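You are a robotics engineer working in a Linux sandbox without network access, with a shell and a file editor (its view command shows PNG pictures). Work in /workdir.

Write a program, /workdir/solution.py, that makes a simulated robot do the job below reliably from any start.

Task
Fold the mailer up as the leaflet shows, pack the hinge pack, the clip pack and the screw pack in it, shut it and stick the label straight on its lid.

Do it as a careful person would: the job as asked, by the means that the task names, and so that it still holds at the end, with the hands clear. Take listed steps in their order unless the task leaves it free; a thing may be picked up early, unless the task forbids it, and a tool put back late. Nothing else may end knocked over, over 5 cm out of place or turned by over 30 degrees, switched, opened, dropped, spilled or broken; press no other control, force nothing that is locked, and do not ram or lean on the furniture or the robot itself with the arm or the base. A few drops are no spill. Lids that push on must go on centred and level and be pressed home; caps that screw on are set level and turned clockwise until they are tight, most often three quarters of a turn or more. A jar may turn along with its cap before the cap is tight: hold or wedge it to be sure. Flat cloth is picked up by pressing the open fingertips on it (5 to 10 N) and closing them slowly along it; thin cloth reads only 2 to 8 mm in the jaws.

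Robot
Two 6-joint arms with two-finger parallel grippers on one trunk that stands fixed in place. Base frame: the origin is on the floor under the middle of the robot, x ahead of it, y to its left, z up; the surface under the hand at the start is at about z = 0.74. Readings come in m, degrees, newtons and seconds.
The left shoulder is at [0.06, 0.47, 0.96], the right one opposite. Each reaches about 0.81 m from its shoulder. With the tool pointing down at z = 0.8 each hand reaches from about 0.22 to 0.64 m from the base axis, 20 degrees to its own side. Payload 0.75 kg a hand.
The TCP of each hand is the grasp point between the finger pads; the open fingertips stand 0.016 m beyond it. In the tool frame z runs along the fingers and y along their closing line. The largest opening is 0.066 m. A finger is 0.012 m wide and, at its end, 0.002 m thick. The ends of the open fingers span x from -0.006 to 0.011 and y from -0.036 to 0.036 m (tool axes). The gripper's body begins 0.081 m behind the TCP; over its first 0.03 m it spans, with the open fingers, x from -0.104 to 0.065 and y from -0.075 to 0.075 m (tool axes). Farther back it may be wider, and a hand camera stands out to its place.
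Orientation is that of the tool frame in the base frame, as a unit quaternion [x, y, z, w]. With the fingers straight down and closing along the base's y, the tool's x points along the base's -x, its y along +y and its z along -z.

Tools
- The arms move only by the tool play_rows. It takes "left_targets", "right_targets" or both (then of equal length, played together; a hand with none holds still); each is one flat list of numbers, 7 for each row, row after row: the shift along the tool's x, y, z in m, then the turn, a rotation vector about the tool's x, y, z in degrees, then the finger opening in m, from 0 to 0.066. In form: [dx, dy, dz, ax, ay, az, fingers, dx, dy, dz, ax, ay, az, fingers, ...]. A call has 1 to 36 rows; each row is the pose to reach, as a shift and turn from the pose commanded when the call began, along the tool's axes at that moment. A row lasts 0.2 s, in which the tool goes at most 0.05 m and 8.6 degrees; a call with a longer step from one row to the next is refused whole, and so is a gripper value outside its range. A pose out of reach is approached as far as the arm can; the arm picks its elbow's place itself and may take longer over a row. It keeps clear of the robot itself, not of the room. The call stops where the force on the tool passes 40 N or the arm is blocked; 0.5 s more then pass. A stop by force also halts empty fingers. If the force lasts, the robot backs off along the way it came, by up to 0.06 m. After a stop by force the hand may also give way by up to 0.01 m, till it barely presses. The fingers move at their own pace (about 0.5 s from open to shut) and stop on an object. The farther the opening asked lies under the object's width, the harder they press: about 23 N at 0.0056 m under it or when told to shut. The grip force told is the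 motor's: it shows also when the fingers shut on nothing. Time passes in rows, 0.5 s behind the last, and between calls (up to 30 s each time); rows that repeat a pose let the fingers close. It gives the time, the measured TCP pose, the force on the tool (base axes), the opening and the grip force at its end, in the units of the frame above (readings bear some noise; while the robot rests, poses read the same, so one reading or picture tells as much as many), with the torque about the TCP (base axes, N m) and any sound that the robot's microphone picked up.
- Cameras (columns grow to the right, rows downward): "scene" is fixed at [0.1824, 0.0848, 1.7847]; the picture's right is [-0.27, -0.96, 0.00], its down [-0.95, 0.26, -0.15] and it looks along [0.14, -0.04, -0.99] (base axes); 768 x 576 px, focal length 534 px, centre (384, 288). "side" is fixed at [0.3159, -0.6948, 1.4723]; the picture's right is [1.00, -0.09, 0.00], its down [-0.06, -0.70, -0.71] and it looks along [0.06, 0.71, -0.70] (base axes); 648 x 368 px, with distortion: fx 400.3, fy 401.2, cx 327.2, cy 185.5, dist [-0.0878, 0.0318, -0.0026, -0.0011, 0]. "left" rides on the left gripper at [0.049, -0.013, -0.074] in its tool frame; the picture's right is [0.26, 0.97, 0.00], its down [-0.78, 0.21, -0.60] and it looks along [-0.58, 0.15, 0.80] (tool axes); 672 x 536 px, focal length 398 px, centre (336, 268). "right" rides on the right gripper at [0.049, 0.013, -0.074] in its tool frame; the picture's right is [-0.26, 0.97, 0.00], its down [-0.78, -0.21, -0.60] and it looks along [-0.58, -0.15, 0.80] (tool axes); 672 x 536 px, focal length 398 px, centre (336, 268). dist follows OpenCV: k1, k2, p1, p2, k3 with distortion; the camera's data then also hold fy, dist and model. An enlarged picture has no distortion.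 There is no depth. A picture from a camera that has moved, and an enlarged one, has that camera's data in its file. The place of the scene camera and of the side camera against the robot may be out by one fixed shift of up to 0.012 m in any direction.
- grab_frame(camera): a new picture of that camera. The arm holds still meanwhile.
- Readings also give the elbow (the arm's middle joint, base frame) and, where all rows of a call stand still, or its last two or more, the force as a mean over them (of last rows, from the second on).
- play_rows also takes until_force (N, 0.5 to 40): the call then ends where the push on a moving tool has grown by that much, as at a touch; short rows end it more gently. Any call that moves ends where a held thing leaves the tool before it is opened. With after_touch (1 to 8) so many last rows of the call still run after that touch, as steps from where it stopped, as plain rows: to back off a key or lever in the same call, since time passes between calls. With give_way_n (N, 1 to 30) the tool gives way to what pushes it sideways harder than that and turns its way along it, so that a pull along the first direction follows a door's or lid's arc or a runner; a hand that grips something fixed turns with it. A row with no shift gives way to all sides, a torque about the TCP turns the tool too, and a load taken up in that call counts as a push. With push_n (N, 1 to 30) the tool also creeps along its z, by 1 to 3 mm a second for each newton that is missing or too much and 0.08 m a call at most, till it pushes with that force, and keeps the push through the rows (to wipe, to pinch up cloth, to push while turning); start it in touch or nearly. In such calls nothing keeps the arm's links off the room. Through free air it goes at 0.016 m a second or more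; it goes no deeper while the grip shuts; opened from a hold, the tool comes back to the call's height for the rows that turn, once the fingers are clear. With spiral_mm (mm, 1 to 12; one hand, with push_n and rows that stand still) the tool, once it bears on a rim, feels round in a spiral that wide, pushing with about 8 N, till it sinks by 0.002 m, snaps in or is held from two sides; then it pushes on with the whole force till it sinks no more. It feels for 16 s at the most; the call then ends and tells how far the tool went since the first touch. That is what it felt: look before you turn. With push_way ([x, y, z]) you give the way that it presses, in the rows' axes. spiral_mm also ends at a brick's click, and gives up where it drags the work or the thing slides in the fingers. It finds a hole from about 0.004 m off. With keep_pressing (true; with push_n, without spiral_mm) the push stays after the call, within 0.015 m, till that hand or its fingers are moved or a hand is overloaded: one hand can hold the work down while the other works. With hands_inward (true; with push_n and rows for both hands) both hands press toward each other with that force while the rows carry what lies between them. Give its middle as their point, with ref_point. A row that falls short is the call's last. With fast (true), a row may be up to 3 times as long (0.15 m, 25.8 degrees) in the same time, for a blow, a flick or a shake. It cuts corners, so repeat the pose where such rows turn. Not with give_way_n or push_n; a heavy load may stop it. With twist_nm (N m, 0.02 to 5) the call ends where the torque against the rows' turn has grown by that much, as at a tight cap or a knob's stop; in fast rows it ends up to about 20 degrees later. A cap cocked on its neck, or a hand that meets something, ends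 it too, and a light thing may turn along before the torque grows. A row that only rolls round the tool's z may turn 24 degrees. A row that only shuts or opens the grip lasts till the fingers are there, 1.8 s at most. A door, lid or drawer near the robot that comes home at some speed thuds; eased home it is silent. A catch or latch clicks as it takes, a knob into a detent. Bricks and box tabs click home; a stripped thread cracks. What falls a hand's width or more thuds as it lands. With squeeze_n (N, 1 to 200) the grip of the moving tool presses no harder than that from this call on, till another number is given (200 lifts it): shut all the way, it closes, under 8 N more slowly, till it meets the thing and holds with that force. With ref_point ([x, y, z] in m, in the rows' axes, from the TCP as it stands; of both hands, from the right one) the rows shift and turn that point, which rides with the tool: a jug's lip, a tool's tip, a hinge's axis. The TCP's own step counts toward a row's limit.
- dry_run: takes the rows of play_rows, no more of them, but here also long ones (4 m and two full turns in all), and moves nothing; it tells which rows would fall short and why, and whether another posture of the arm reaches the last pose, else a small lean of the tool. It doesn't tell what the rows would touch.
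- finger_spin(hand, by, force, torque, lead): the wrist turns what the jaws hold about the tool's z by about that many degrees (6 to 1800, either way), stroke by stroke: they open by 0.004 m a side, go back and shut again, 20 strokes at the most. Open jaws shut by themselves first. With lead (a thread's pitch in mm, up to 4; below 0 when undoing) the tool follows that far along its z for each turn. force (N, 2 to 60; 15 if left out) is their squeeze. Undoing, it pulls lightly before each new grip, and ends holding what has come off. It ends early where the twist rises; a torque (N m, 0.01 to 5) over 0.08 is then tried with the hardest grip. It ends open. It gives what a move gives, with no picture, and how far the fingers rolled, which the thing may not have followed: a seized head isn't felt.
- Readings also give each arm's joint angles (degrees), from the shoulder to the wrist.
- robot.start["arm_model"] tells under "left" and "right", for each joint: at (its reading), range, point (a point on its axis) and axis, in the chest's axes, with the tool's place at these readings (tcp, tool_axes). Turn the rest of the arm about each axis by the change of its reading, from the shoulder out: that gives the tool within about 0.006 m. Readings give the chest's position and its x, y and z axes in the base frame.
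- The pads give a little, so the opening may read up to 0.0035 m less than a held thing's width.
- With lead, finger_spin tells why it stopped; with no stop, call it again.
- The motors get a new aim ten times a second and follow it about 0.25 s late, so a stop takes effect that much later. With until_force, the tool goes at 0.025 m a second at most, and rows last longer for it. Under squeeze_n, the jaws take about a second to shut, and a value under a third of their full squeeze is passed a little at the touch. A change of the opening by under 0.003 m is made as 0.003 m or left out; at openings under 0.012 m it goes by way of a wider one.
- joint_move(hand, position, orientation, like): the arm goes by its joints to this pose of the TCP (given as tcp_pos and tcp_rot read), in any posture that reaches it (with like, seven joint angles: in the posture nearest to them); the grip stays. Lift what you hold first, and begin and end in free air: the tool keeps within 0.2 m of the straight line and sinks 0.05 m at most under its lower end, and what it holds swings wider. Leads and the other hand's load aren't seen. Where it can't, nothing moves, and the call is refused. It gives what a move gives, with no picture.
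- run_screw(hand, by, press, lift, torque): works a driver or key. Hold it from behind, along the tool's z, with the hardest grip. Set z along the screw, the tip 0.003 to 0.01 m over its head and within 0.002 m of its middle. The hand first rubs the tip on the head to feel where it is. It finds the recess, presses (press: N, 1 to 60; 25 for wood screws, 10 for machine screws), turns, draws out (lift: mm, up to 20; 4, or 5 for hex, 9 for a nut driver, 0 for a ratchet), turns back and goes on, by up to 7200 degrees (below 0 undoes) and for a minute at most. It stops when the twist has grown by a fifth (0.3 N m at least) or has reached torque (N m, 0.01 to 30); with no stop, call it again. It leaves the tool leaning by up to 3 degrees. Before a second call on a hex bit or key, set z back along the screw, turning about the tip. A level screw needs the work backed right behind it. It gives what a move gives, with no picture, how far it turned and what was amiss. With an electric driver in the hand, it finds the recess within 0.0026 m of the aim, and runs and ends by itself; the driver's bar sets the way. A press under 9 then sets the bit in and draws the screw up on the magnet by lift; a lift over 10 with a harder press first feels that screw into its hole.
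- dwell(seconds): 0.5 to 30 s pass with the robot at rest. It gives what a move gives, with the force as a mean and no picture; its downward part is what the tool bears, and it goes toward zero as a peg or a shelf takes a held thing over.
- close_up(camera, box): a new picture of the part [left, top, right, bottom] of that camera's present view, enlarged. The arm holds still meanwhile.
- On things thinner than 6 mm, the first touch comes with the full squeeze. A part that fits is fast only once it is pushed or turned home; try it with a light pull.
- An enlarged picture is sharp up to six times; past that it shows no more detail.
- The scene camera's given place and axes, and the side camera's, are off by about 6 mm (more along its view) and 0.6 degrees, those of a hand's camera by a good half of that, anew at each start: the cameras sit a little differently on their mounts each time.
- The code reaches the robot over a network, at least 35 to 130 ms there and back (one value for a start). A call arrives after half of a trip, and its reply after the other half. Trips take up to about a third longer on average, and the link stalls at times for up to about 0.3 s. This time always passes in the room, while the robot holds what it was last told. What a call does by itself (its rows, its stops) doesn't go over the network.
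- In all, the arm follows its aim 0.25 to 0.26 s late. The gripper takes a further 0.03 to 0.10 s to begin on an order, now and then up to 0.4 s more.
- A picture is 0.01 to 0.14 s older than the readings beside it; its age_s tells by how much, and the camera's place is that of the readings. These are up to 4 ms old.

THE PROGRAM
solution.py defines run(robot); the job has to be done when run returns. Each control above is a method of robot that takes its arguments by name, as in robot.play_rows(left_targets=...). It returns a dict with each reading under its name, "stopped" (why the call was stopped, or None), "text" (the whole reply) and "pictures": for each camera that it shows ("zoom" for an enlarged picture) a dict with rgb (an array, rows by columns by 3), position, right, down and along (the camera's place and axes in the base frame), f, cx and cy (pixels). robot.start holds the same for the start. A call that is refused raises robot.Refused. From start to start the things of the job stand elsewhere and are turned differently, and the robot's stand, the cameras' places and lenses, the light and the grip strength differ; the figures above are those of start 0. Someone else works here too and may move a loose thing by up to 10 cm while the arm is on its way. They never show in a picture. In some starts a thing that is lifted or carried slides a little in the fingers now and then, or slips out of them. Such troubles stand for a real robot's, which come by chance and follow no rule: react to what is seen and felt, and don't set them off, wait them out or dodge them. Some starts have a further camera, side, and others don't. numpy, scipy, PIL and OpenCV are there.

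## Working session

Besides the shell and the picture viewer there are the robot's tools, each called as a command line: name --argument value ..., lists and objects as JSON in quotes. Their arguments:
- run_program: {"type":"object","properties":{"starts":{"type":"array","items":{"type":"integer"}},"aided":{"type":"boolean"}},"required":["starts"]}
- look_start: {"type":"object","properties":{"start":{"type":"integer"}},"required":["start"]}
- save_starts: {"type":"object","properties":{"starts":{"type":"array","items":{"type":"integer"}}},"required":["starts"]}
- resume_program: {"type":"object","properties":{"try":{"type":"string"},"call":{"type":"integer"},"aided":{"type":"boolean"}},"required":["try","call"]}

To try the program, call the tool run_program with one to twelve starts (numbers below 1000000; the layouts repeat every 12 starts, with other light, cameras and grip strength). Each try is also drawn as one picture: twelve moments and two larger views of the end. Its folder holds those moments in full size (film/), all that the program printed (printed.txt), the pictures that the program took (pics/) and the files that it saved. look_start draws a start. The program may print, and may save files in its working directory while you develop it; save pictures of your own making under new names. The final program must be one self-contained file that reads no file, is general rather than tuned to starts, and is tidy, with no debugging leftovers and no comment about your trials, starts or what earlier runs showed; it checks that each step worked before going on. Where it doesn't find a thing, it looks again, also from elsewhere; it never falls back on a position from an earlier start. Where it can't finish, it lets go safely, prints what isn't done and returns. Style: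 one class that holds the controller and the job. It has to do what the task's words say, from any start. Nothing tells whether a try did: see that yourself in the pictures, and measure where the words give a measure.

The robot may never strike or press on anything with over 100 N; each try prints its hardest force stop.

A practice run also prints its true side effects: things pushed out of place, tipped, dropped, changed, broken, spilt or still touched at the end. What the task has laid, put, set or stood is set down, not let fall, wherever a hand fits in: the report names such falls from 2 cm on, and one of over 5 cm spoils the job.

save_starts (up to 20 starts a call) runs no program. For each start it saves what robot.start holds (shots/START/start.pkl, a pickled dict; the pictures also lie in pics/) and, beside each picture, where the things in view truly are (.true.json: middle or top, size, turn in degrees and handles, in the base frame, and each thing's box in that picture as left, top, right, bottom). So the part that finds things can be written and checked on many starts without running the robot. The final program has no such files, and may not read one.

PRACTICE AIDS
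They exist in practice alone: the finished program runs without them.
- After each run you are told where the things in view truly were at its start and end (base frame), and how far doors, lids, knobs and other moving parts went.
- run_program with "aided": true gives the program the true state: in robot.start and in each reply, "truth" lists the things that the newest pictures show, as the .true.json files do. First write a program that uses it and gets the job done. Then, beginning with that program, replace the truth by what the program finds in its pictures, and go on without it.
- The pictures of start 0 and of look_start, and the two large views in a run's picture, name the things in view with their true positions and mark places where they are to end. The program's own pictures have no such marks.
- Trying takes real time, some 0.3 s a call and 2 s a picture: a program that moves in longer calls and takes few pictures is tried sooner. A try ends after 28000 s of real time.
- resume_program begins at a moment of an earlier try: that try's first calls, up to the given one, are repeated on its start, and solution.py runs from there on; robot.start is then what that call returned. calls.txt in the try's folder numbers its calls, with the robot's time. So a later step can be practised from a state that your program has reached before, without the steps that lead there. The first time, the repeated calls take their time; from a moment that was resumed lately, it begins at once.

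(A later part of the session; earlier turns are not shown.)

View /workdir/tmp/scenes0.png

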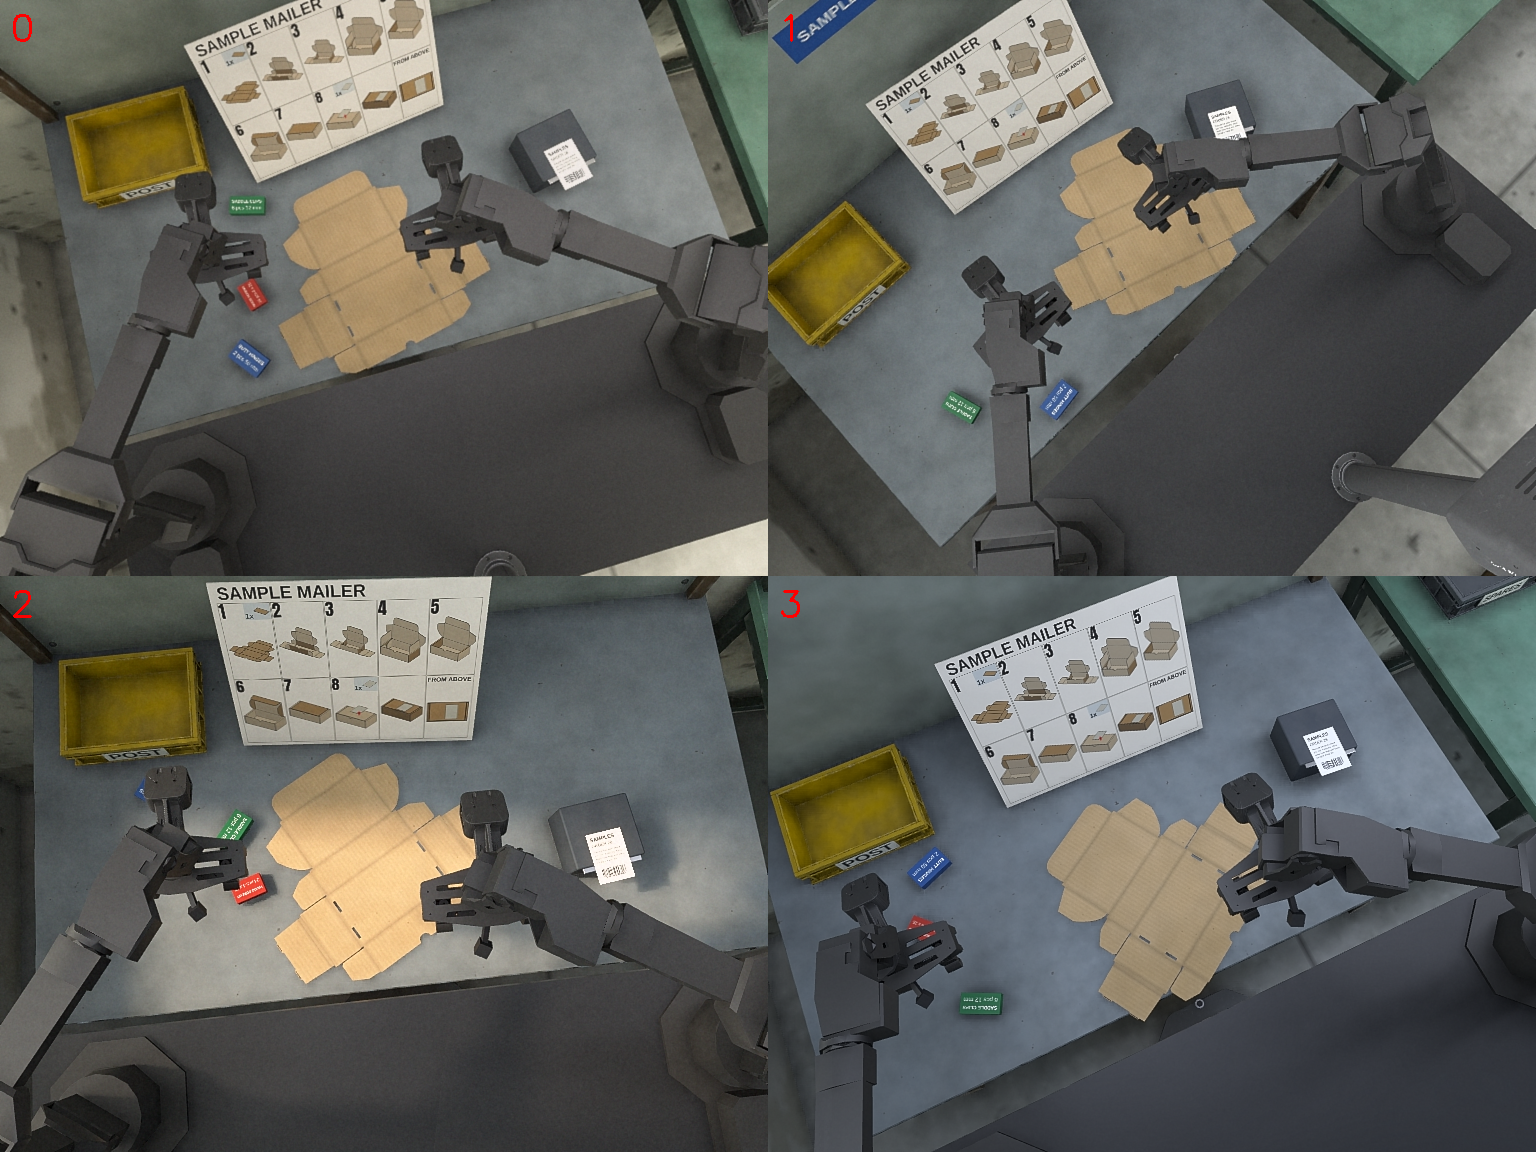

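View /workdir/tmp/scenes1.png

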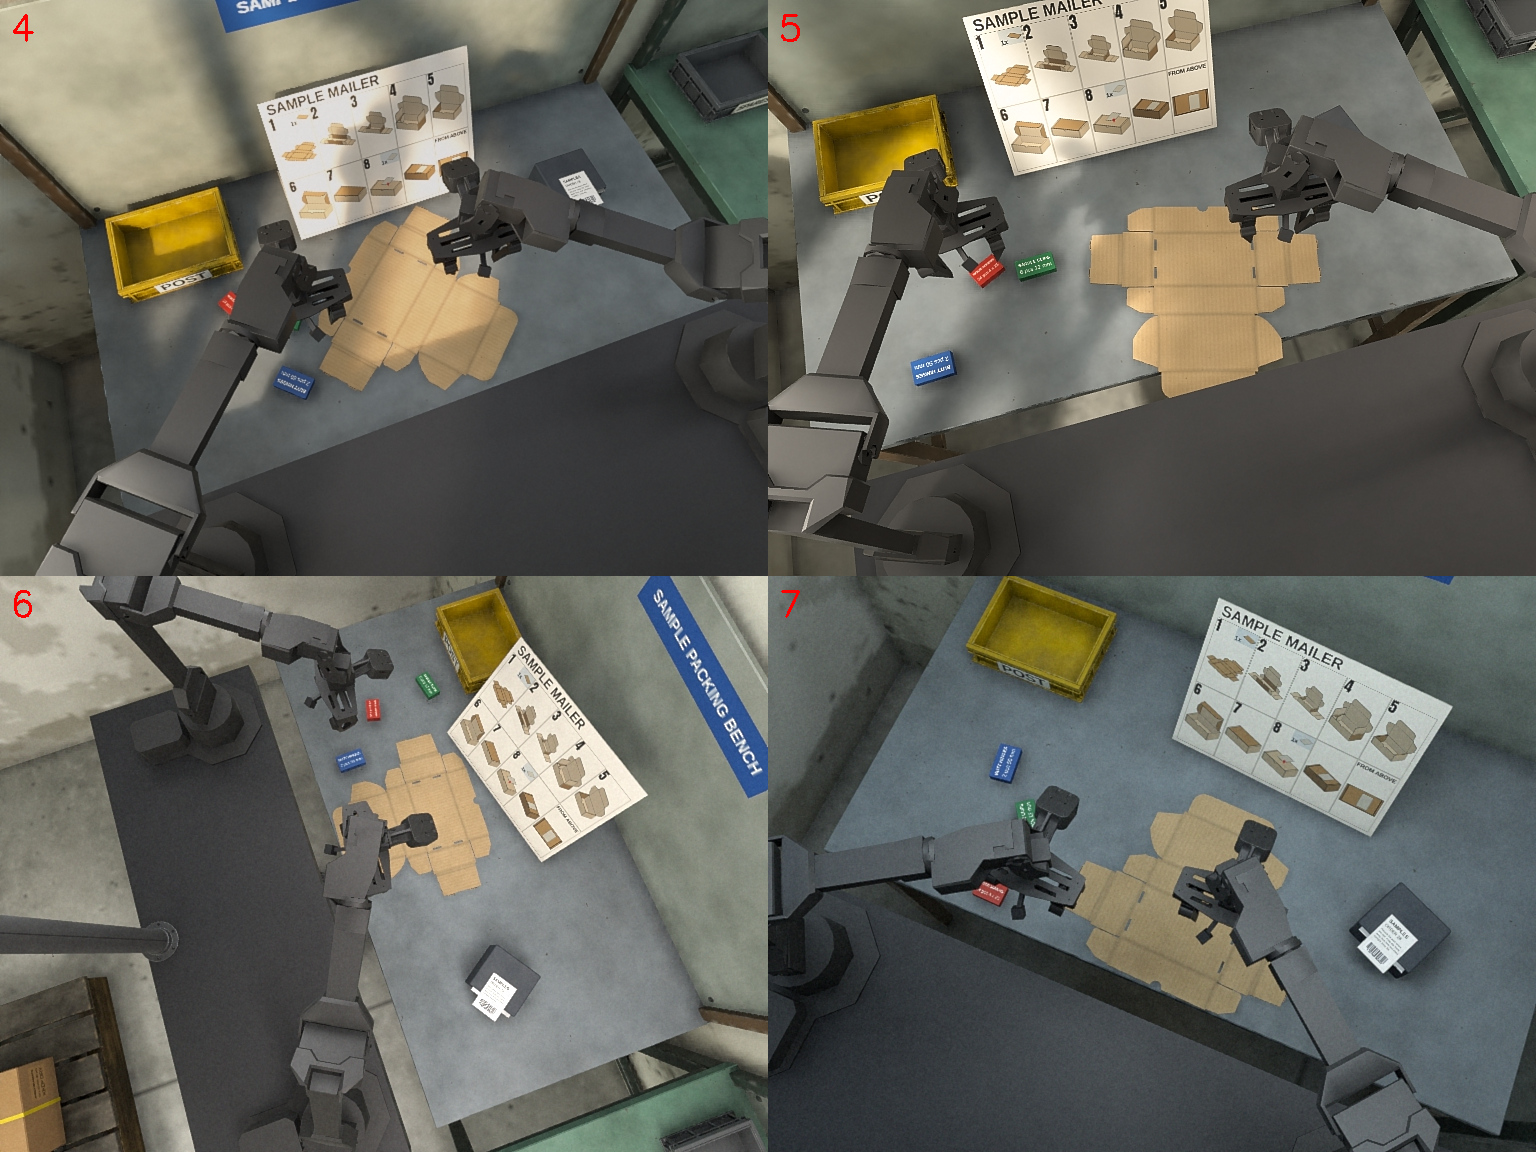

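View /workdir/tmp/scenes2.png

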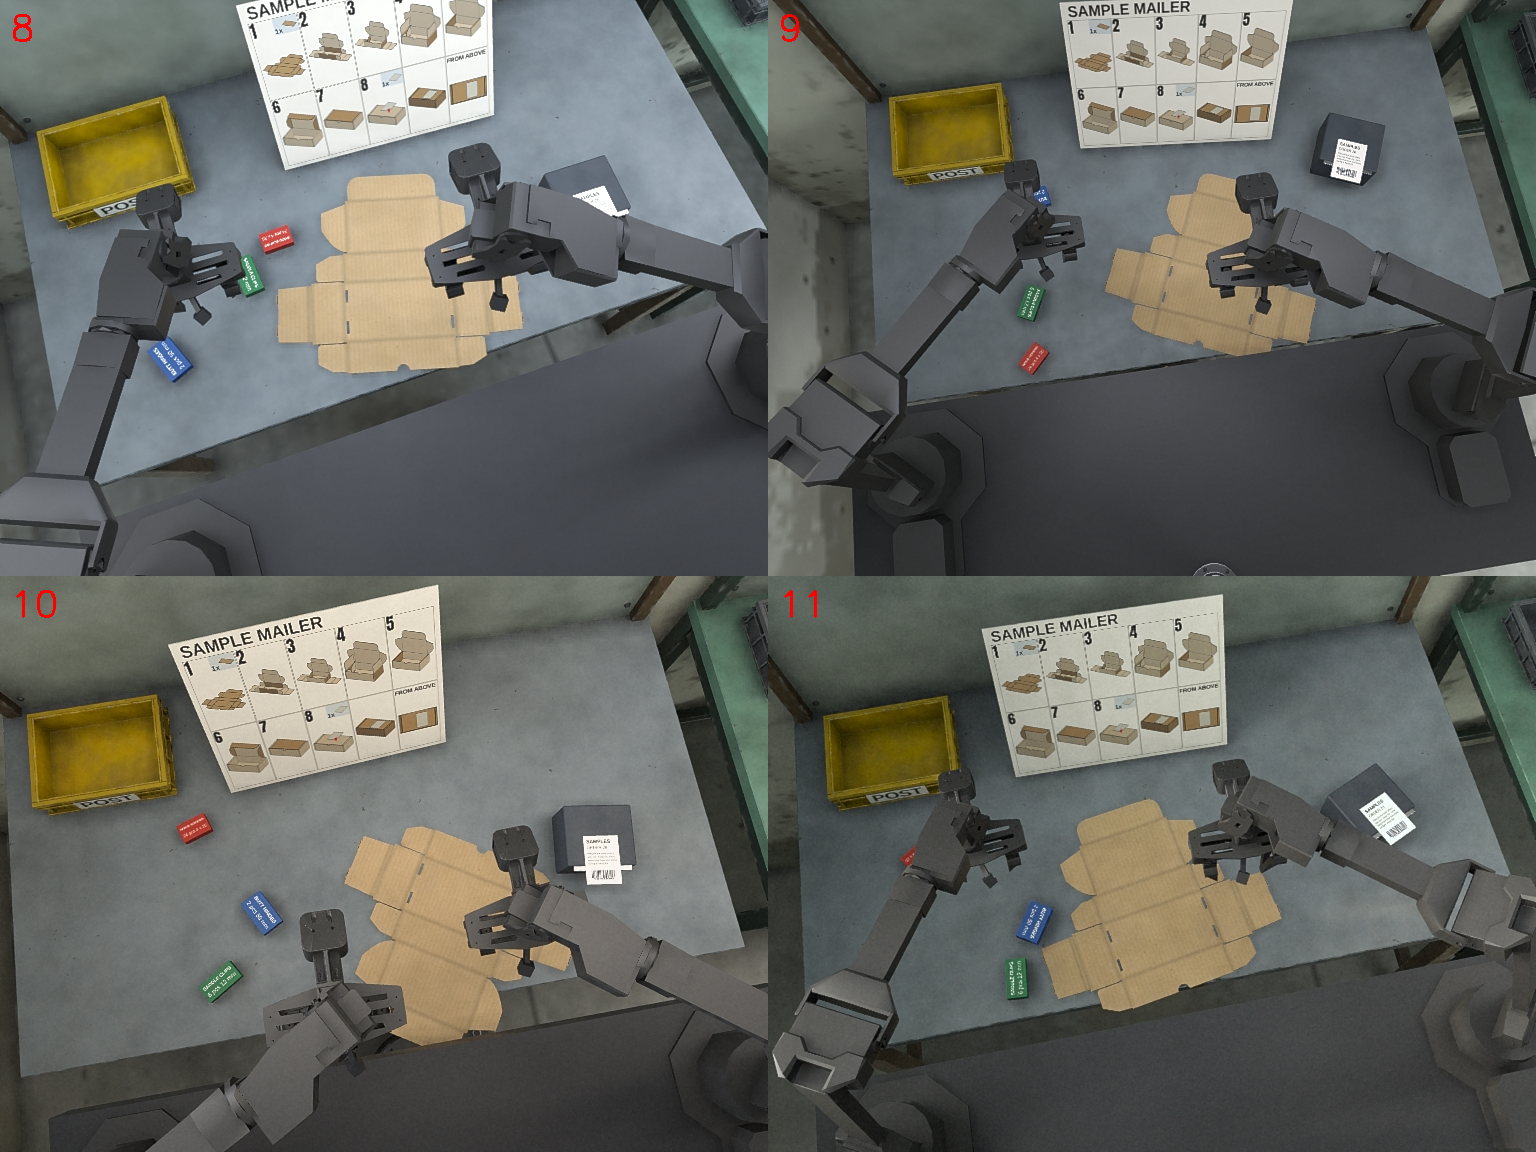

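```bash
cd /workdir; python3 -c "
import json,glob,numpy as np
for s in range(12):
    T={}
    for f in glob.glob(f'shots/{s}/pics/*.true.json'):
        for t in json.load(open(f))['things']: T[t['name']]=t
    print('start',s)
    for n in ['mailer','mailer inside','hinge pack','clip pack','screw pack','label']:
        if n in T:
            t=T[n]; print('  ',n,t.get('centre',t.get('top')),t['size'],t['yaw'])
    if s in (0,5):
        m=T['mailer']; c=np.array(m['centre']); a=np.radians(m['yaw'])
        R=np.array([[np.cos(a),-np.sin(a),0],[np.sin(a),np.cos(a),0],[0,0,1]])
        for n,t in sorted(T.items()):
            if 'pivot' in t:
                print('     ',n,'c',np.round((np.array(t['centre'])-c)@R*1000),'piv',np.round((np.array(t['pivot'])-c)@R*1000),'ax',np.round(np.array(t['axis'])@R,1),'h',[np.round((np.array(h)-c)@R*1000) for h in t.get('handles',[])],t['shut_open'],t['now'])
"
cat > solution.py <<'E'
import numpy as np, cv2
from scipy.spatial.transform import Rotation as Rot
def run(robot):
    s=robot.start
    print([k for k in dir(robot) if not k.startswith('_')])
    def sv(n,p): cv2.imwrite(n+'.png',p['rgb'][:,:,::-1])
    r=robot.joint_move(hand='right',position=[0.25,-0.45,1.05],orientation=[0,1,0,0]); print(r['text'])
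    r=robot.joint_move(hand='left',position=[0.25,0.50,1.05],orientation=[0,1,0,0]); print(r['text'])
    r=robot.grab_frame(camera='scene'); print(r['text']); print(r.get('truth'))
    for n,b in dict(leafA=[210,10,350,115],leafB=[340,10,490,122],leafC=[225,85,365,190],leafD=[350,85,490,190],blank=[240,160,580,415],lab=[530,200,680,320]).items():
        r=robot.close_up(camera='scene',box=b); p=r['pictures']['zoom']; sv(n,p); print(n,{k:(v if k!='rgb' else v.shape) for k,v in p.items()})
    r=robot.grab_frame(camera='side')
    r=robot.close_up(camera='side',box=[340,240,480,350])
E
```

```text
start 0
   mailer [0.317, 0.055, 0.741] [0.196, 0.108, 0.003] -78.0
   mailer inside [0.321, 0.055, 0.743] [0.152, 0.081] -78.0
   hinge pack [0.272, 0.342, 0.748] [0.07, 0.042, 0.017] -142.0
   clip pack [0.572, 0.273, 0.748] [0.07, 0.036, 0.017] -105.0
   screw pack [0.392, 0.307, 0.748] [0.055, 0.036, 0.017] 17.0
   label [0.462, -0.352, 0.815] [0.06, 0.085, 0.0] -79.0
      mailer left back ear c [-118.   80.    0.] piv [-95.  83.   0.] ax [-0.  1.  0.] h [array([-136.,   76.,    0.])] [90.0, 0.0] 0.0
      mailer left inner wall c [-187.   -0.    0.] piv [-159.    0.    0.] ax [-0.  1.  0.] h [array([-207.,   -0.,    0.])] [90.0, 0.0] 0.0
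      mailer left lid wing c [-107.  163.    0.] piv [-87. 160.   0.] ax [-0.  1.  0.] h [array([-125.,  174.,    0.])] [90.0, 0.0] 0.0
      mailer left outer wall c [-126.    0.    0.] piv [-98.   0.   0.] ax [-0.  1.  0.] h [] [90.0, 0.0] -0.0
      mailer left wall top c [-157.   -0.    0.] piv [-153.   -0.    0.] ax [-0.  1.  0.] h [] [90.0, 0.0] 0.0
      mailer right back ear c [119.  80.   0.] piv [95. 82.  0.] ax [ 0. -1.  0.] h [array([137.,  76.,   0.])] [90.0, 0.0] 0.0
      mailer right front ear c [119. -80.   0.] piv [ 95. -83.   0.] ax [ 0. -1.  0.] h [array([137., -76.,   0.])] [90.0, 0.0] -0.0
      mailer right inner wall c [187.   0.   0.] piv [160.  -0.   0.] ax [ 0. -1.  0.] h [array([207.,   0.,   0.])] [90.0, 0.0] 0.0
      mailer right outer wall c [127.  -0.   0.] piv [98.  1.  0.] ax [ 0. -1.  0.] h [] [90.0, 0.0] -0.0
      mailer right wall top c [157.   0.   0.] piv [153.   0.   0.] ax [ 0. -1.  0.] h [] [90.0, 0.0] 0.0
start 1
   mailer [0.378, -0.066, 0.741] [0.196, 0.108, 0.003] -108.0
   mailer inside [0.382, -0.067, 0.743] [0.152, 0.081] -108.0
   hinge pack [0.285, 0.295, 0.748] [0.07, 0.042, 0.017] 98.0
   clip pack [0.409, 0.444, 0.748] [0.07, 0.036, 0.017] 17.0
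   screw pack [0.445, 0.286, 0.748] [0.055, 0.036, 0.017] 161.0
   label [0.438, -0.335, 0.815] [0.06, 0.085, 0.0] -117.0
start 2
   mailer [0.362, 0.025, 0.741] [0.196, 0.108, 0.003] -60.0
   mailer inside [0.366, 0.027, 0.743] [0.152, 0.081] -60.0
   hinge pack [0.578, 0.421, 0.748] [0.07, 0.042, 0.017] 56.0
   clip pack [0.495, 0.289, 0.748] [0.07, 0.036, 0.017] 142.0
   screw pack [0.389, 0.27, 0.748] [0.055, 0.036, 0.017] 108.0
   label [0.368, -0.345, 0.815] [0.06, 0.085, 0.0] -82.0
start 3
   mailer [0.374, 0.008, 0.741] [0.196, 0.108, 0.003] -57.0
   mailer inside [0.378, 0.01, 0.743] [0.152, 0.081] -57.0
   hinge pack [0.638, 0.41, 0.748] [0.07, 0.042, 0.017] 112.0
   clip pack [0.365, 0.407, 0.748] [0.07, 0.036, 0.017] 64.0
   screw pack [0.53, 0.456, 0.748] [0.055, 0.036, 0.017] 45.0
   label [0.515, -0.35, 0.815] [0.06, 0.085, 0.0] -95.0
start 4
   mailer [0.445, 0.052, 0.741] [0.196, 0.108, 0.003] 132.0
   mailer inside [0.442, 0.049, 0.743] [0.152, 0.081] 132.0
   hinge pack [0.326, 0.297, 0.748] [0.07, 0.042, 0.017] 48.0
   clip pack [0.466, 0.257, 0.748] [0.07, 0.036, 0.017] -32.0
   screw pack [0.52, 0.369, 0.748] [0.055, 0.036, 0.017] -151.0
   label [0.499, -0.4, 0.815] [0.06, 0.085, 0.0] -89.0
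start 5
   mailer [0.425, -0.042, 0.741] [0.196, 0.108, 0.003] 75.0
   mailer inside [0.421, -0.041, 0.743] [0.152, 0.081] 75.0
   hinge pack [0.348, 0.477, 0.748] [0.07, 0.042, 0.017] 92.0
   clip pack [0.49, 0.266, 0.748] [0.07, 0.036, 0.017] -87.0
   screw pack [0.505, 0.356, 0.748] [0.055, 0.036, 0.017] -62.0
   label [0.528, -0.341, 0.815] [0.06, 0.085, 0.0] -76.0
      mailer back wall c [-0. 82.  0.] piv [ 0. 54.  0.] ax [ 1. -0.  0.] h [] [90.0, 0.0] -0.0
      mailer front wall c [  0. -82.   0.] piv [ -0. -54.   0.] ax [-1.  0.  0.] h [] [90.0, 0.0] 0.0
      mailer left back ear c [-119.   80.    0.] piv [-95.  82.   0.] ax [0. 1. 0.] h [array([-137.,   76.,    0.])] [90.0, 0.0] 0.0
      mailer left front ear c [-118.  -80.    0.] piv [-95. -82.   0.] ax [0. 1. 0.] h [array([-137.,  -77.,    0.])] [90.0, 0.0] -0.0
      mailer left inner wall c [-187.   -0.    0.] piv [-160.   -1.    0.] ax [0. 1. 0.] h [array([-206.,   -0.,    0.])] [90.0, 0.0] 0.0
      mailer left lid wing c [-108.  162.    0.] piv [-87. 160.   0.] ax [0. 1. 0.] h [array([-125.,  174.,    0.])] [90.0, 0.0] 0.0
      mailer left outer wall c [-126.   -1.    0.] piv [-98.  -0.   0.] ax [0. 1. 0.] h [] [90.0, 0.0] -0.0
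      mailer left wall top c [-157.   -1.    0.] piv [-153.   -1.    0.] ax [0. 1. 0.] h [] [90.0, 0.0] 0.0
      mailer lid c [  0. 162.   0.] piv [ -0. 109.   0.] ax [ 1. -0.  0.] h [] [90.0, 0.0] -0.0
      mailer right inner wall c [188.  -0.   0.] piv [161.  -0.   0.] ax [-0. -1.  0.] h [array([206.,  -1.,   0.])] [90.0, 0.0] 0.0
start 6
   mailer [0.508, 0.098, 0.741] [0.196, 0.108, 0.003] 86.0
   mailer inside [0.504, 0.098, 0.743] [0.152, 0.081] 86.0
   hinge pack [0.343, 0.304, 0.748] [0.07, 0.042, 0.017] 1.0
   clip pack [0.611, 0.44, 0.748] [0.07, 0.036, 0.017] -79.0
   screw pack [0.447, 0.422, 0.748] [0.055, 0.036, 0.017] -105.0
   label [0.46, -0.365, 0.815] [0.06, 0.085, 0.0] -56.0
start 7
   mailer [0.354, -0.072, 0.741] [0.196, 0.108, 0.003] -92.0
   mailer inside [0.358, -0.073, 0.743] [0.152, 0.081] -92.0
   hinge pack [0.525, 0.358, 0.748] [0.07, 0.042, 0.017] 7.0
   clip pack [0.441, 0.27, 0.748] [0.07, 0.036, 0.017] 37.0
   screw pack [0.287, 0.274, 0.748] [0.055, 0.036, 0.017] -92.0
   label [0.457, -0.408, 0.815] [0.06, 0.085, 0.0] -115.0
start 8
   mailer [0.362, 0.045, 0.741] [0.196, 0.108, 0.003] -106.0
   mailer inside [0.365, 0.044, 0.743] [0.152, 0.081] -106.0
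   hinge pack [0.403, 0.446, 0.748] [0.07, 0.042, 0.017] 23.0
   clip pack [0.505, 0.281, 0.748] [0.07, 0.036, 0.017] -174.0
   screw pack [0.555, 0.214, 0.748] [0.055, 0.036, 0.017] 92.0
   label [0.396, -0.329, 0.815] [0.06, 0.085, 0.0] -90.0
start 9
   mailer [0.315, -0.093, 0.741] [0.196, 0.108, 0.003] -113.0
   mailer inside [0.319, -0.094, 0.743] [0.152, 0.081] -113.0
   hinge pack [0.574, 0.249, 0.748] [0.07, 0.042, 0.017] 100.0
   clip pack [0.352, 0.274, 0.748] [0.07, 0.036, 0.017] 154.0
   screw pack [0.239, 0.28, 0.748] [0.055, 0.036, 0.017] -44.0
   label [0.536, -0.411, 0.815] [0.06, 0.085, 0.0] -113.0
start 10
   mailer [0.409, -0.11, 0.741] [0.196, 0.108, 0.003] 58.0
   mailer inside [0.406, -0.108, 0.743] [0.152, 0.081] 58.0
   hinge pack [0.45, 0.251, 0.748] [0.07, 0.042, 0.017] -151.0
   clip pack [0.342, 0.339, 0.748] [0.07, 0.036, 0.017] -58.0
   screw pack [0.627, 0.353, 0.748] [0.055, 0.036, 0.017] -71.0
   label [0.432, -0.352, 0.815] [0.06, 0.085, 0.0] -99.0
start 11
   mailer [0.342, 0.01, 0.741] [0.196, 0.108, 0.003] -81.0
   mailer inside [0.346, 0.011, 0.743] [0.152, 0.081] -81.0
   hinge pack [0.405, 0.233, 0.748] [0.07, 0.042, 0.017] 148.0
   clip pack [0.309, 0.279, 0.748] [0.07, 0.036, 0.017] -5.0
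   screw pack [0.574, 0.427, 0.748] [0.055, 0.036, 0.017] 124.0
   label [0.455, -0.428, 0.815] [0.06, 0.085, 0.0] -66.0
```

run_program --starts '[2]' --aided true

```text
start 2: the program ran to its end; ended at 4 s after 11 calls; force stops 0; side effects: none; picture: runs/002_start2/film.png
truly, at the start (base frame, m): mailer middle [0.362, 0.025, 0.741], turned -60.0 degrees; hinge pack middle [0.578, 0.421, 0.748], turned 56.0 degrees; mailer inside top [0.366, 0.027, 0.743], turned -60.0 degrees; clip pack middle [0.495, 0.289, 0.748], turned 142.0 degrees; screw pack middle [0.389, 0.27, 0.748], turned 108.0 degrees; label middle [0.368, -0.345, 0.815], turned -82.0 degrees; mailer left back ear middle [0.373, 0.168, 0.741], turned to 0.0 degrees (shut 90.0, open 0.0); mailer left lid wing middle [0.45, 0.199, 0.741], turned to 0.0 degrees (shut 90.0, open 0.0); mailer left inner wall middle [0.269, 0.187, 0.741], turned to 0.0 degrees (shut 90.0, open 0.0); mailer left wall top middle [0.284, 0.161, 0.741], turned to 0.0 degrees (shut 90.0, open 0.0); mailer left outer wall middle [0.299, 0.134, 0.741], turned to -0.0 degrees (shut 90.0, open 0.0); mailer front wall middle [0.292, -0.016, 0.741], turned to 0.0 degrees (shut 90.0, open 0.0); mailer right front ear middle [0.352, -0.118, 0.741], turned to -0.0 degrees (shut 90.0, open 0.0); mailer right outer wall middle [0.425, -0.084, 0.741], turned to -0.0 degrees (shut 90.0, open 0.0); mailer lid middle [0.502, 0.105, 0.741], turned to -0.0 degrees (shut 90.0, open 0.0); mailer back wall middle [0.433, 0.066, 0.741], turned to -0.0 degrees (shut 90.0, open 0.0)
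truly, at the end (base frame, m): mailer middle [0.362, 0.025, 0.741], turned -60.0 degrees; hinge pack middle [0.578, 0.421, 0.748], turned 56.0 degrees; mailer inside top [0.366, 0.027, 0.743], turned -60.0 degrees; clip pack middle [0.495, 0.289, 0.748], turned 142.0 degrees; screw pack middle [0.389, 0.27, 0.748], turned 108.0 degrees; label middle [0.368, -0.345, 0.815], turned -82.0 degrees; label feeder middle [0.408, -0.34, 0.777], turned -82.0 degrees; mailer left inner wall middle [0.269, 0.187, 0.741], turned to 0.0 degrees (shut 90.0, open 0.0)
truly, parts that move: mailer left back ear turns from 90 (shut) to 0 (open) degrees: 0 at the start, 0 to 0 on the way, 0 at the end; mailer left lid wing turns from 90 (shut) to 0 (open) degrees: 0 at the start, 0 to 0 on the way, 0 at the end; mailer left inner wall turns from 90 (shut) to 0 (open) degrees: 0 at the start, 0 to 0 on the way, 0 at the end; mailer left wall top turns from 90 (shut) to 0 (open) degrees: 0 at the start, 0 to 0 on the way, 0 at the end; mailer left outer wall turns from 90 (shut) to 0 (open) degrees: -0 at the start, -0 to -0 on the way, -0 at the end; mailer front wall turns from 90 (shut) to 0 (open) degrees: 0 at the start, 0 to 0 on the way, 0 at the end; mailer right front ear turns from 90 (shut) to 0 (open) degrees: -0 at the start, -0 to -0 on the way, -0 at the end; mailer right outer wall turns from 90 (shut) to 0 (open) degrees: -0 at the start, -0 to -0 on the way, -0 at the end
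.0, 'tilt': 0, 'foot_top_z': [0.74, 0.757]}, {'name': 'mailer inside', 'top': [0.366, 0.027, 0.743], 'size': [0.152, 0.081], 'yaw': -60.0}, {'name': 'clip pack', 'centre': [0.495, 0.289, 0.748], 'size': [0.07, 0.036, 0.017], 'yaw': 142.0, 'tilt': 0, 'foot_top_z': [0.74, 0.757]}, {'name': 'screw pack', 'centre': [0.389, 0.27, 0.748], 'size': [0.055, 0.036, 0.017], 'yaw': 108.0, 'tilt': 0, 'foot_top_z': [0.74, 0.757]}, {'name': 'label', 'centre': [0.368, -0.345, 0.815], 'size': [0.06, 0.085, 0.0], 'yaw': -82.0, 'tilt': 0, 'foot_top_z': [0.814, 0.816]}, {'name': 'label feeder', 'centre': [0.408, -0.34, 0.777], 'size': [0.12, 0.118, 0.075], 'yaw': -82.0, 'tilt': 0, 'foot_top_z': [0.74, 0.815]}, {'name': 'mailer left inner wall', 'centre': [0.269, 0.187, 0.741], 'handles': [[0.259, 0.204, 0.741]], 'moves': 'turns', 'axis': [0.87, 0.5, 0.0], 'pivot': [0.282, 0.164, 0.741], 'now': 0.0, 'shut_open': [90.0, 0.0]}]
leafA {'position': array([0.212 , 0.0496, 1.8139]), 'right': array([-0.1126, -0.9936,  0.    ]), 'down': array([-0.9789,  0.1109, -0.1719]), 'along': array([ 0.1708, -0.0194, -0.9851]), 'f': 3376.1, 'cx': 954.5, 'cy': 1525.0, 'age_s': 0.111, 'rgb': (576, 768, 3)}
leafB {'position': array([0.212 , 0.0496, 1.8139]), 'right': array([-0.1126, -0.9936,  0.    ]), 'down': array([-0.9789,  0.1109, -0.1719]), 'along': array([ 0.1708, -0.0194, -0.9851]), 'f': 3151.1, 'cx': 225.3, 'cy': 1424.6, 'age_s': 0.101, 'rgb': (576, 768, 3)}
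leafC {'position': array([0.212 , 0.0496, 1.8139]), 'right': array([-0.1126, -0.9936,  0.    ]), 'down': array([-0.9789,  0.1109, -0.1719]), 'along': array([ 0.1708, -0.0194, -0.9851]), 'f': 3376.1, 'cx': 872.2, 'cy': 1113.6, 'age_s': 0.091, 'rgb': (576, 768, 3)}
leafD {'position': array([0.212 , 0.0496, 1.8139]), 'right': array([-0.1126, -0.9936,  0.    ]), 'down': array([-0.9789,  0.1109, -0.1719]), 'along': array([ 0.1708, -0.0194, -0.9851]), 'f': 3376.1, 'cx': 186.5, 'cy': 1113.6, 'age_s': 0.094, 'rgb': (576, 768, 3)}
blank {'position': array([0.212 , 0.0496, 1.8139]), 'right': array([-0.1126, -0.9936,  0.    ]), 'down': array([-0.9789,  0.1109, -0.1719]), 'along': array([ 0.1708, -0.0194, -0.9851]), 'f': 1390.2, 'cx': 325.3, 'cy': 289.1, 'age_s': 0.084, 'rgb': (576, 768, 3)}
lab {'position': array([0.212 , 0.0496, 1.8139]), 'right': array([-0.1126, -0.9936,  0.    ]), 'down': array([-0.9789,  0.1109, -0.1719]), 'along': array([ 0.1708, -0.0194, -0.9851]), 'f': 2954.1, 'cx': -676.8, 'cy': 422.4, 'age_s': 0.097, 'rgb': (576, 768, 3)}
```

```bash
cd /workdir; ls -R runs/002_start2 | head -60; cut -c1-300 runs/002_start2/printed.txt | head -60; cat runs/002_start2/calls.txt | cut -c1-200; python3 -c "
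import cv2,numpy as np
d='runs/002_start2/'
import glob,os
f=lambda n: cv2.imread(glob.glob(d+'**/'+n+'.png',recursive=True)[0])
cv2.imwrite('tmp/leaf.png',np.vstack([np.hstack([f('leafA'),f('leafB')]),np.hstack([f('leafC'),f('leafD')])]))
"
```

```text
runs/002_start2:
blank.png
calls.txt
film
film.png
lab.png
leafA.png
leafB.png
leafC.png
leafD.png
pics
printed.txt
solution.py

runs/002_start2/film:
00_0s.png
01_0s.png
02_0s.png
03_4s.png
04_4s.png
05_4s.png
06_4s.png
07_4s.png
08_4s.png
09_4s.png
10_4s.png
11_4s.png

runs/002_start2/pics:
000_left.json
000_left.png
000_right.json
000_right.png
000_scene.json
000_scene.png
000_side.json
000_side.png
003_scene.json
003_scene.png
004_zoom.json
004_zoom.png
005_zoom.json
005_zoom.png
006_zoom.json
006_zoom.png
007_zoom.json
007_zoom.png
008_zoom.json
008_zoom.png
009_zoom.json
009_zoom.png
010_side.json
010_side.png
011_zoom.json
011_zoom.png
['Refused', 'start']
t: 2.0
left_tcp_pos: [0.3624, 0.277, 1.0272]
left_tcp_rot: [0.001, 1.0, 0.006, -0.008]
left_wrist_force: [-0.1, 1.3, -0.4]
left_wrist_torque: [-0.05, -0.02, -0.04]
left_opening: 0.0659
left_gripper_force: 0.1
left_joint angles: [32.6, 1.0, 0.0, 95.2, 0.0, 85.1, 32.4]
left_elbow: [0.1141, 0.435, 1.2589]
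right_tcp_pos: [0.2509, -0.4492, 1.0486]
right_tcp_rot: [-0.002, 1.0, -0.001, -0.005]
right_wrist_force: [2.8, 0.4, 2.5]
right_wrist_torque: [0.04, 0.05, -0.06]
right_opening: 0.0659
right_gripper_force: 0.1
right_joint angles: [6.2, -31.5, 0.0, 121.2, 0.0, 90.9, 6.0]
right_elbow: [-0.045, -0.4811, 1.247]
chest position: [-0.0001, 0.0001, 0.9599]
chest axes: [[1.0, -0.0001, 0.0], [0.0001, 1.0, 0.0], [0.0, 0.0, 1.0]]
t: 3.6
left_tcp_pos: [0.2517, 0.4991, 1.0474]
left_tcp_rot: [0.001, 1.0, -0.001, -0.005]
left_wrist_force: [3.6, -0.8, 1.1]
left_wrist_torque: [-0.01, -0.1, 0.07]
left_opening: 0.0659
left_gripper_force: 0.1
left_joint angles: [-8.6, -31.1, 0.0, 121.2, 0.0, 90.5, -8.8]
left_elbow: [-0.0429, 0.4539, 1.248]
right_tcp_pos: [0.2507, -0.4493, 1.0482]
right_tcp_rot: [-0.002, 1.0, -0.001, -0.005]
right_wrist_force: [2.6, 0.6, 2.5]
right_wrist_torque: [-0.01, 0.06, -0.04]
right_opening: 0.0659
right_gripper_force: 0.1
right_joint angles: [6.2, -31.5, 0.0, 121.3, 0.0, 90.9, 5.9]
right_elbow: [-0.045, -0.4811, 1.247]
chest position: [-0.0001, 0.0001, 0.9599]
chest axes: [[1.0, 0.0001, 0.0], [-0.0001, 1.0, 0.0], [0.0, 0.0, 1.0]]
taken
[{'name': 'mailer', 'centre': [0.362, 0.025, 0.741], 'size': [0.196, 0.108, 0.003], 'yaw': -60.0, 'tilt': 0, 'foot_top_z': [0.74, 0.743]}, {'name': 'hinge pack', 'centre': [0.578, 0.421, 0.748], 'size': [0.07, 0.042, 0.017], 'yaw': 56.0, 'tilt': 0, 'foot_top_z': [0.74, 0.757]}, {'name': 'mailer insi
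leafA {'position': array([0.212 , 0.0496, 1.8139]), 'right': array([-0.1126, -0.9936,  0.    ]), 'down': array([-0.9789,  0.1109, -0.1719]), 'along': array([ 0.1708, -0.0194, -0.9851]), 'f': 3376.1, 'cx': 954.5, 'cy': 1525.0, 'age_s': 0.111, 'rgb': (576, 768, 3)}
leafB {'position': array([0.212 , 0.0496, 1.8139]), 'right': array([-0.1126, -0.9936,  0.    ]), 'down': array([-0.9789,  0.1109, -0.1719]), 'along': array([ 0.1708, -0.0194, -0.9851]), 'f': 3151.1, 'cx': 225.3, 'cy': 1424.6, 'age_s': 0.101, 'rgb': (576, 768, 3)}
leafC {'position': array([0.212 , 0.0496, 1.8139]), 'right': array([-0.1126, -0.9936,  0.    ]), 'down': array([-0.9789,  0.1109, -0.1719]), 'along': array([ 0.1708, -0.0194, -0.9851]), 'f': 3376.1, 'cx': 872.2, 'cy': 1113.6, 'age_s': 0.091, 'rgb': (576, 768, 3)}
leafD {'position': array([0.212 , 0.0496, 1.8139]), 'right': array([-0.1126, -0.9936,  0.    ]), 'down': array([-0.9789,  0.1109, -0.1719]), 'along': array([ 0.1708, -0.0194, -0.9851]), 'f': 3376.1, 'cx': 186.5, 'cy': 1113.6, 'age_s': 0.094, 'rgb': (576, 768, 3)}
blank {'position': array([0.212 , 0.0496, 1.8139]), 'right': array([-0.1126, -0.9936,  0.    ]), 'down': array([-0.9789,  0.1109, -0.1719]), 'along': array([ 0.1708, -0.0194, -0.9851]), 'f': 1390.2, 'cx': 325.3, 'cy': 289.1, 'age_s': 0.084, 'rgb': (576, 768, 3)}
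lab {'position': array([0.212 , 0.0496, 1.8139]), 'right': array([-0.1126, -0.9936,  0.    ]), 'down': array([-0.9789,  0.1109, -0.1719]), 'along': array([ 0.1708, -0.0194, -0.9851]), 'f': 2954.1, 'cx': -676.8, 'cy': 422.4, 'age_s': 0.097, 'rgb': (576, 768, 3)}
1 2.0 s joint_move
2 3.6 s joint_move
3 3.6 s grab_frame
4 3.7 s close_up
5 3.8 s close_up
6 3.8 s close_up
7 3.9 s close_up
8 4.0 s close_up
9 4.1 s close_up
10 4.2 s grab_frame
11 4.2 s close_up
```

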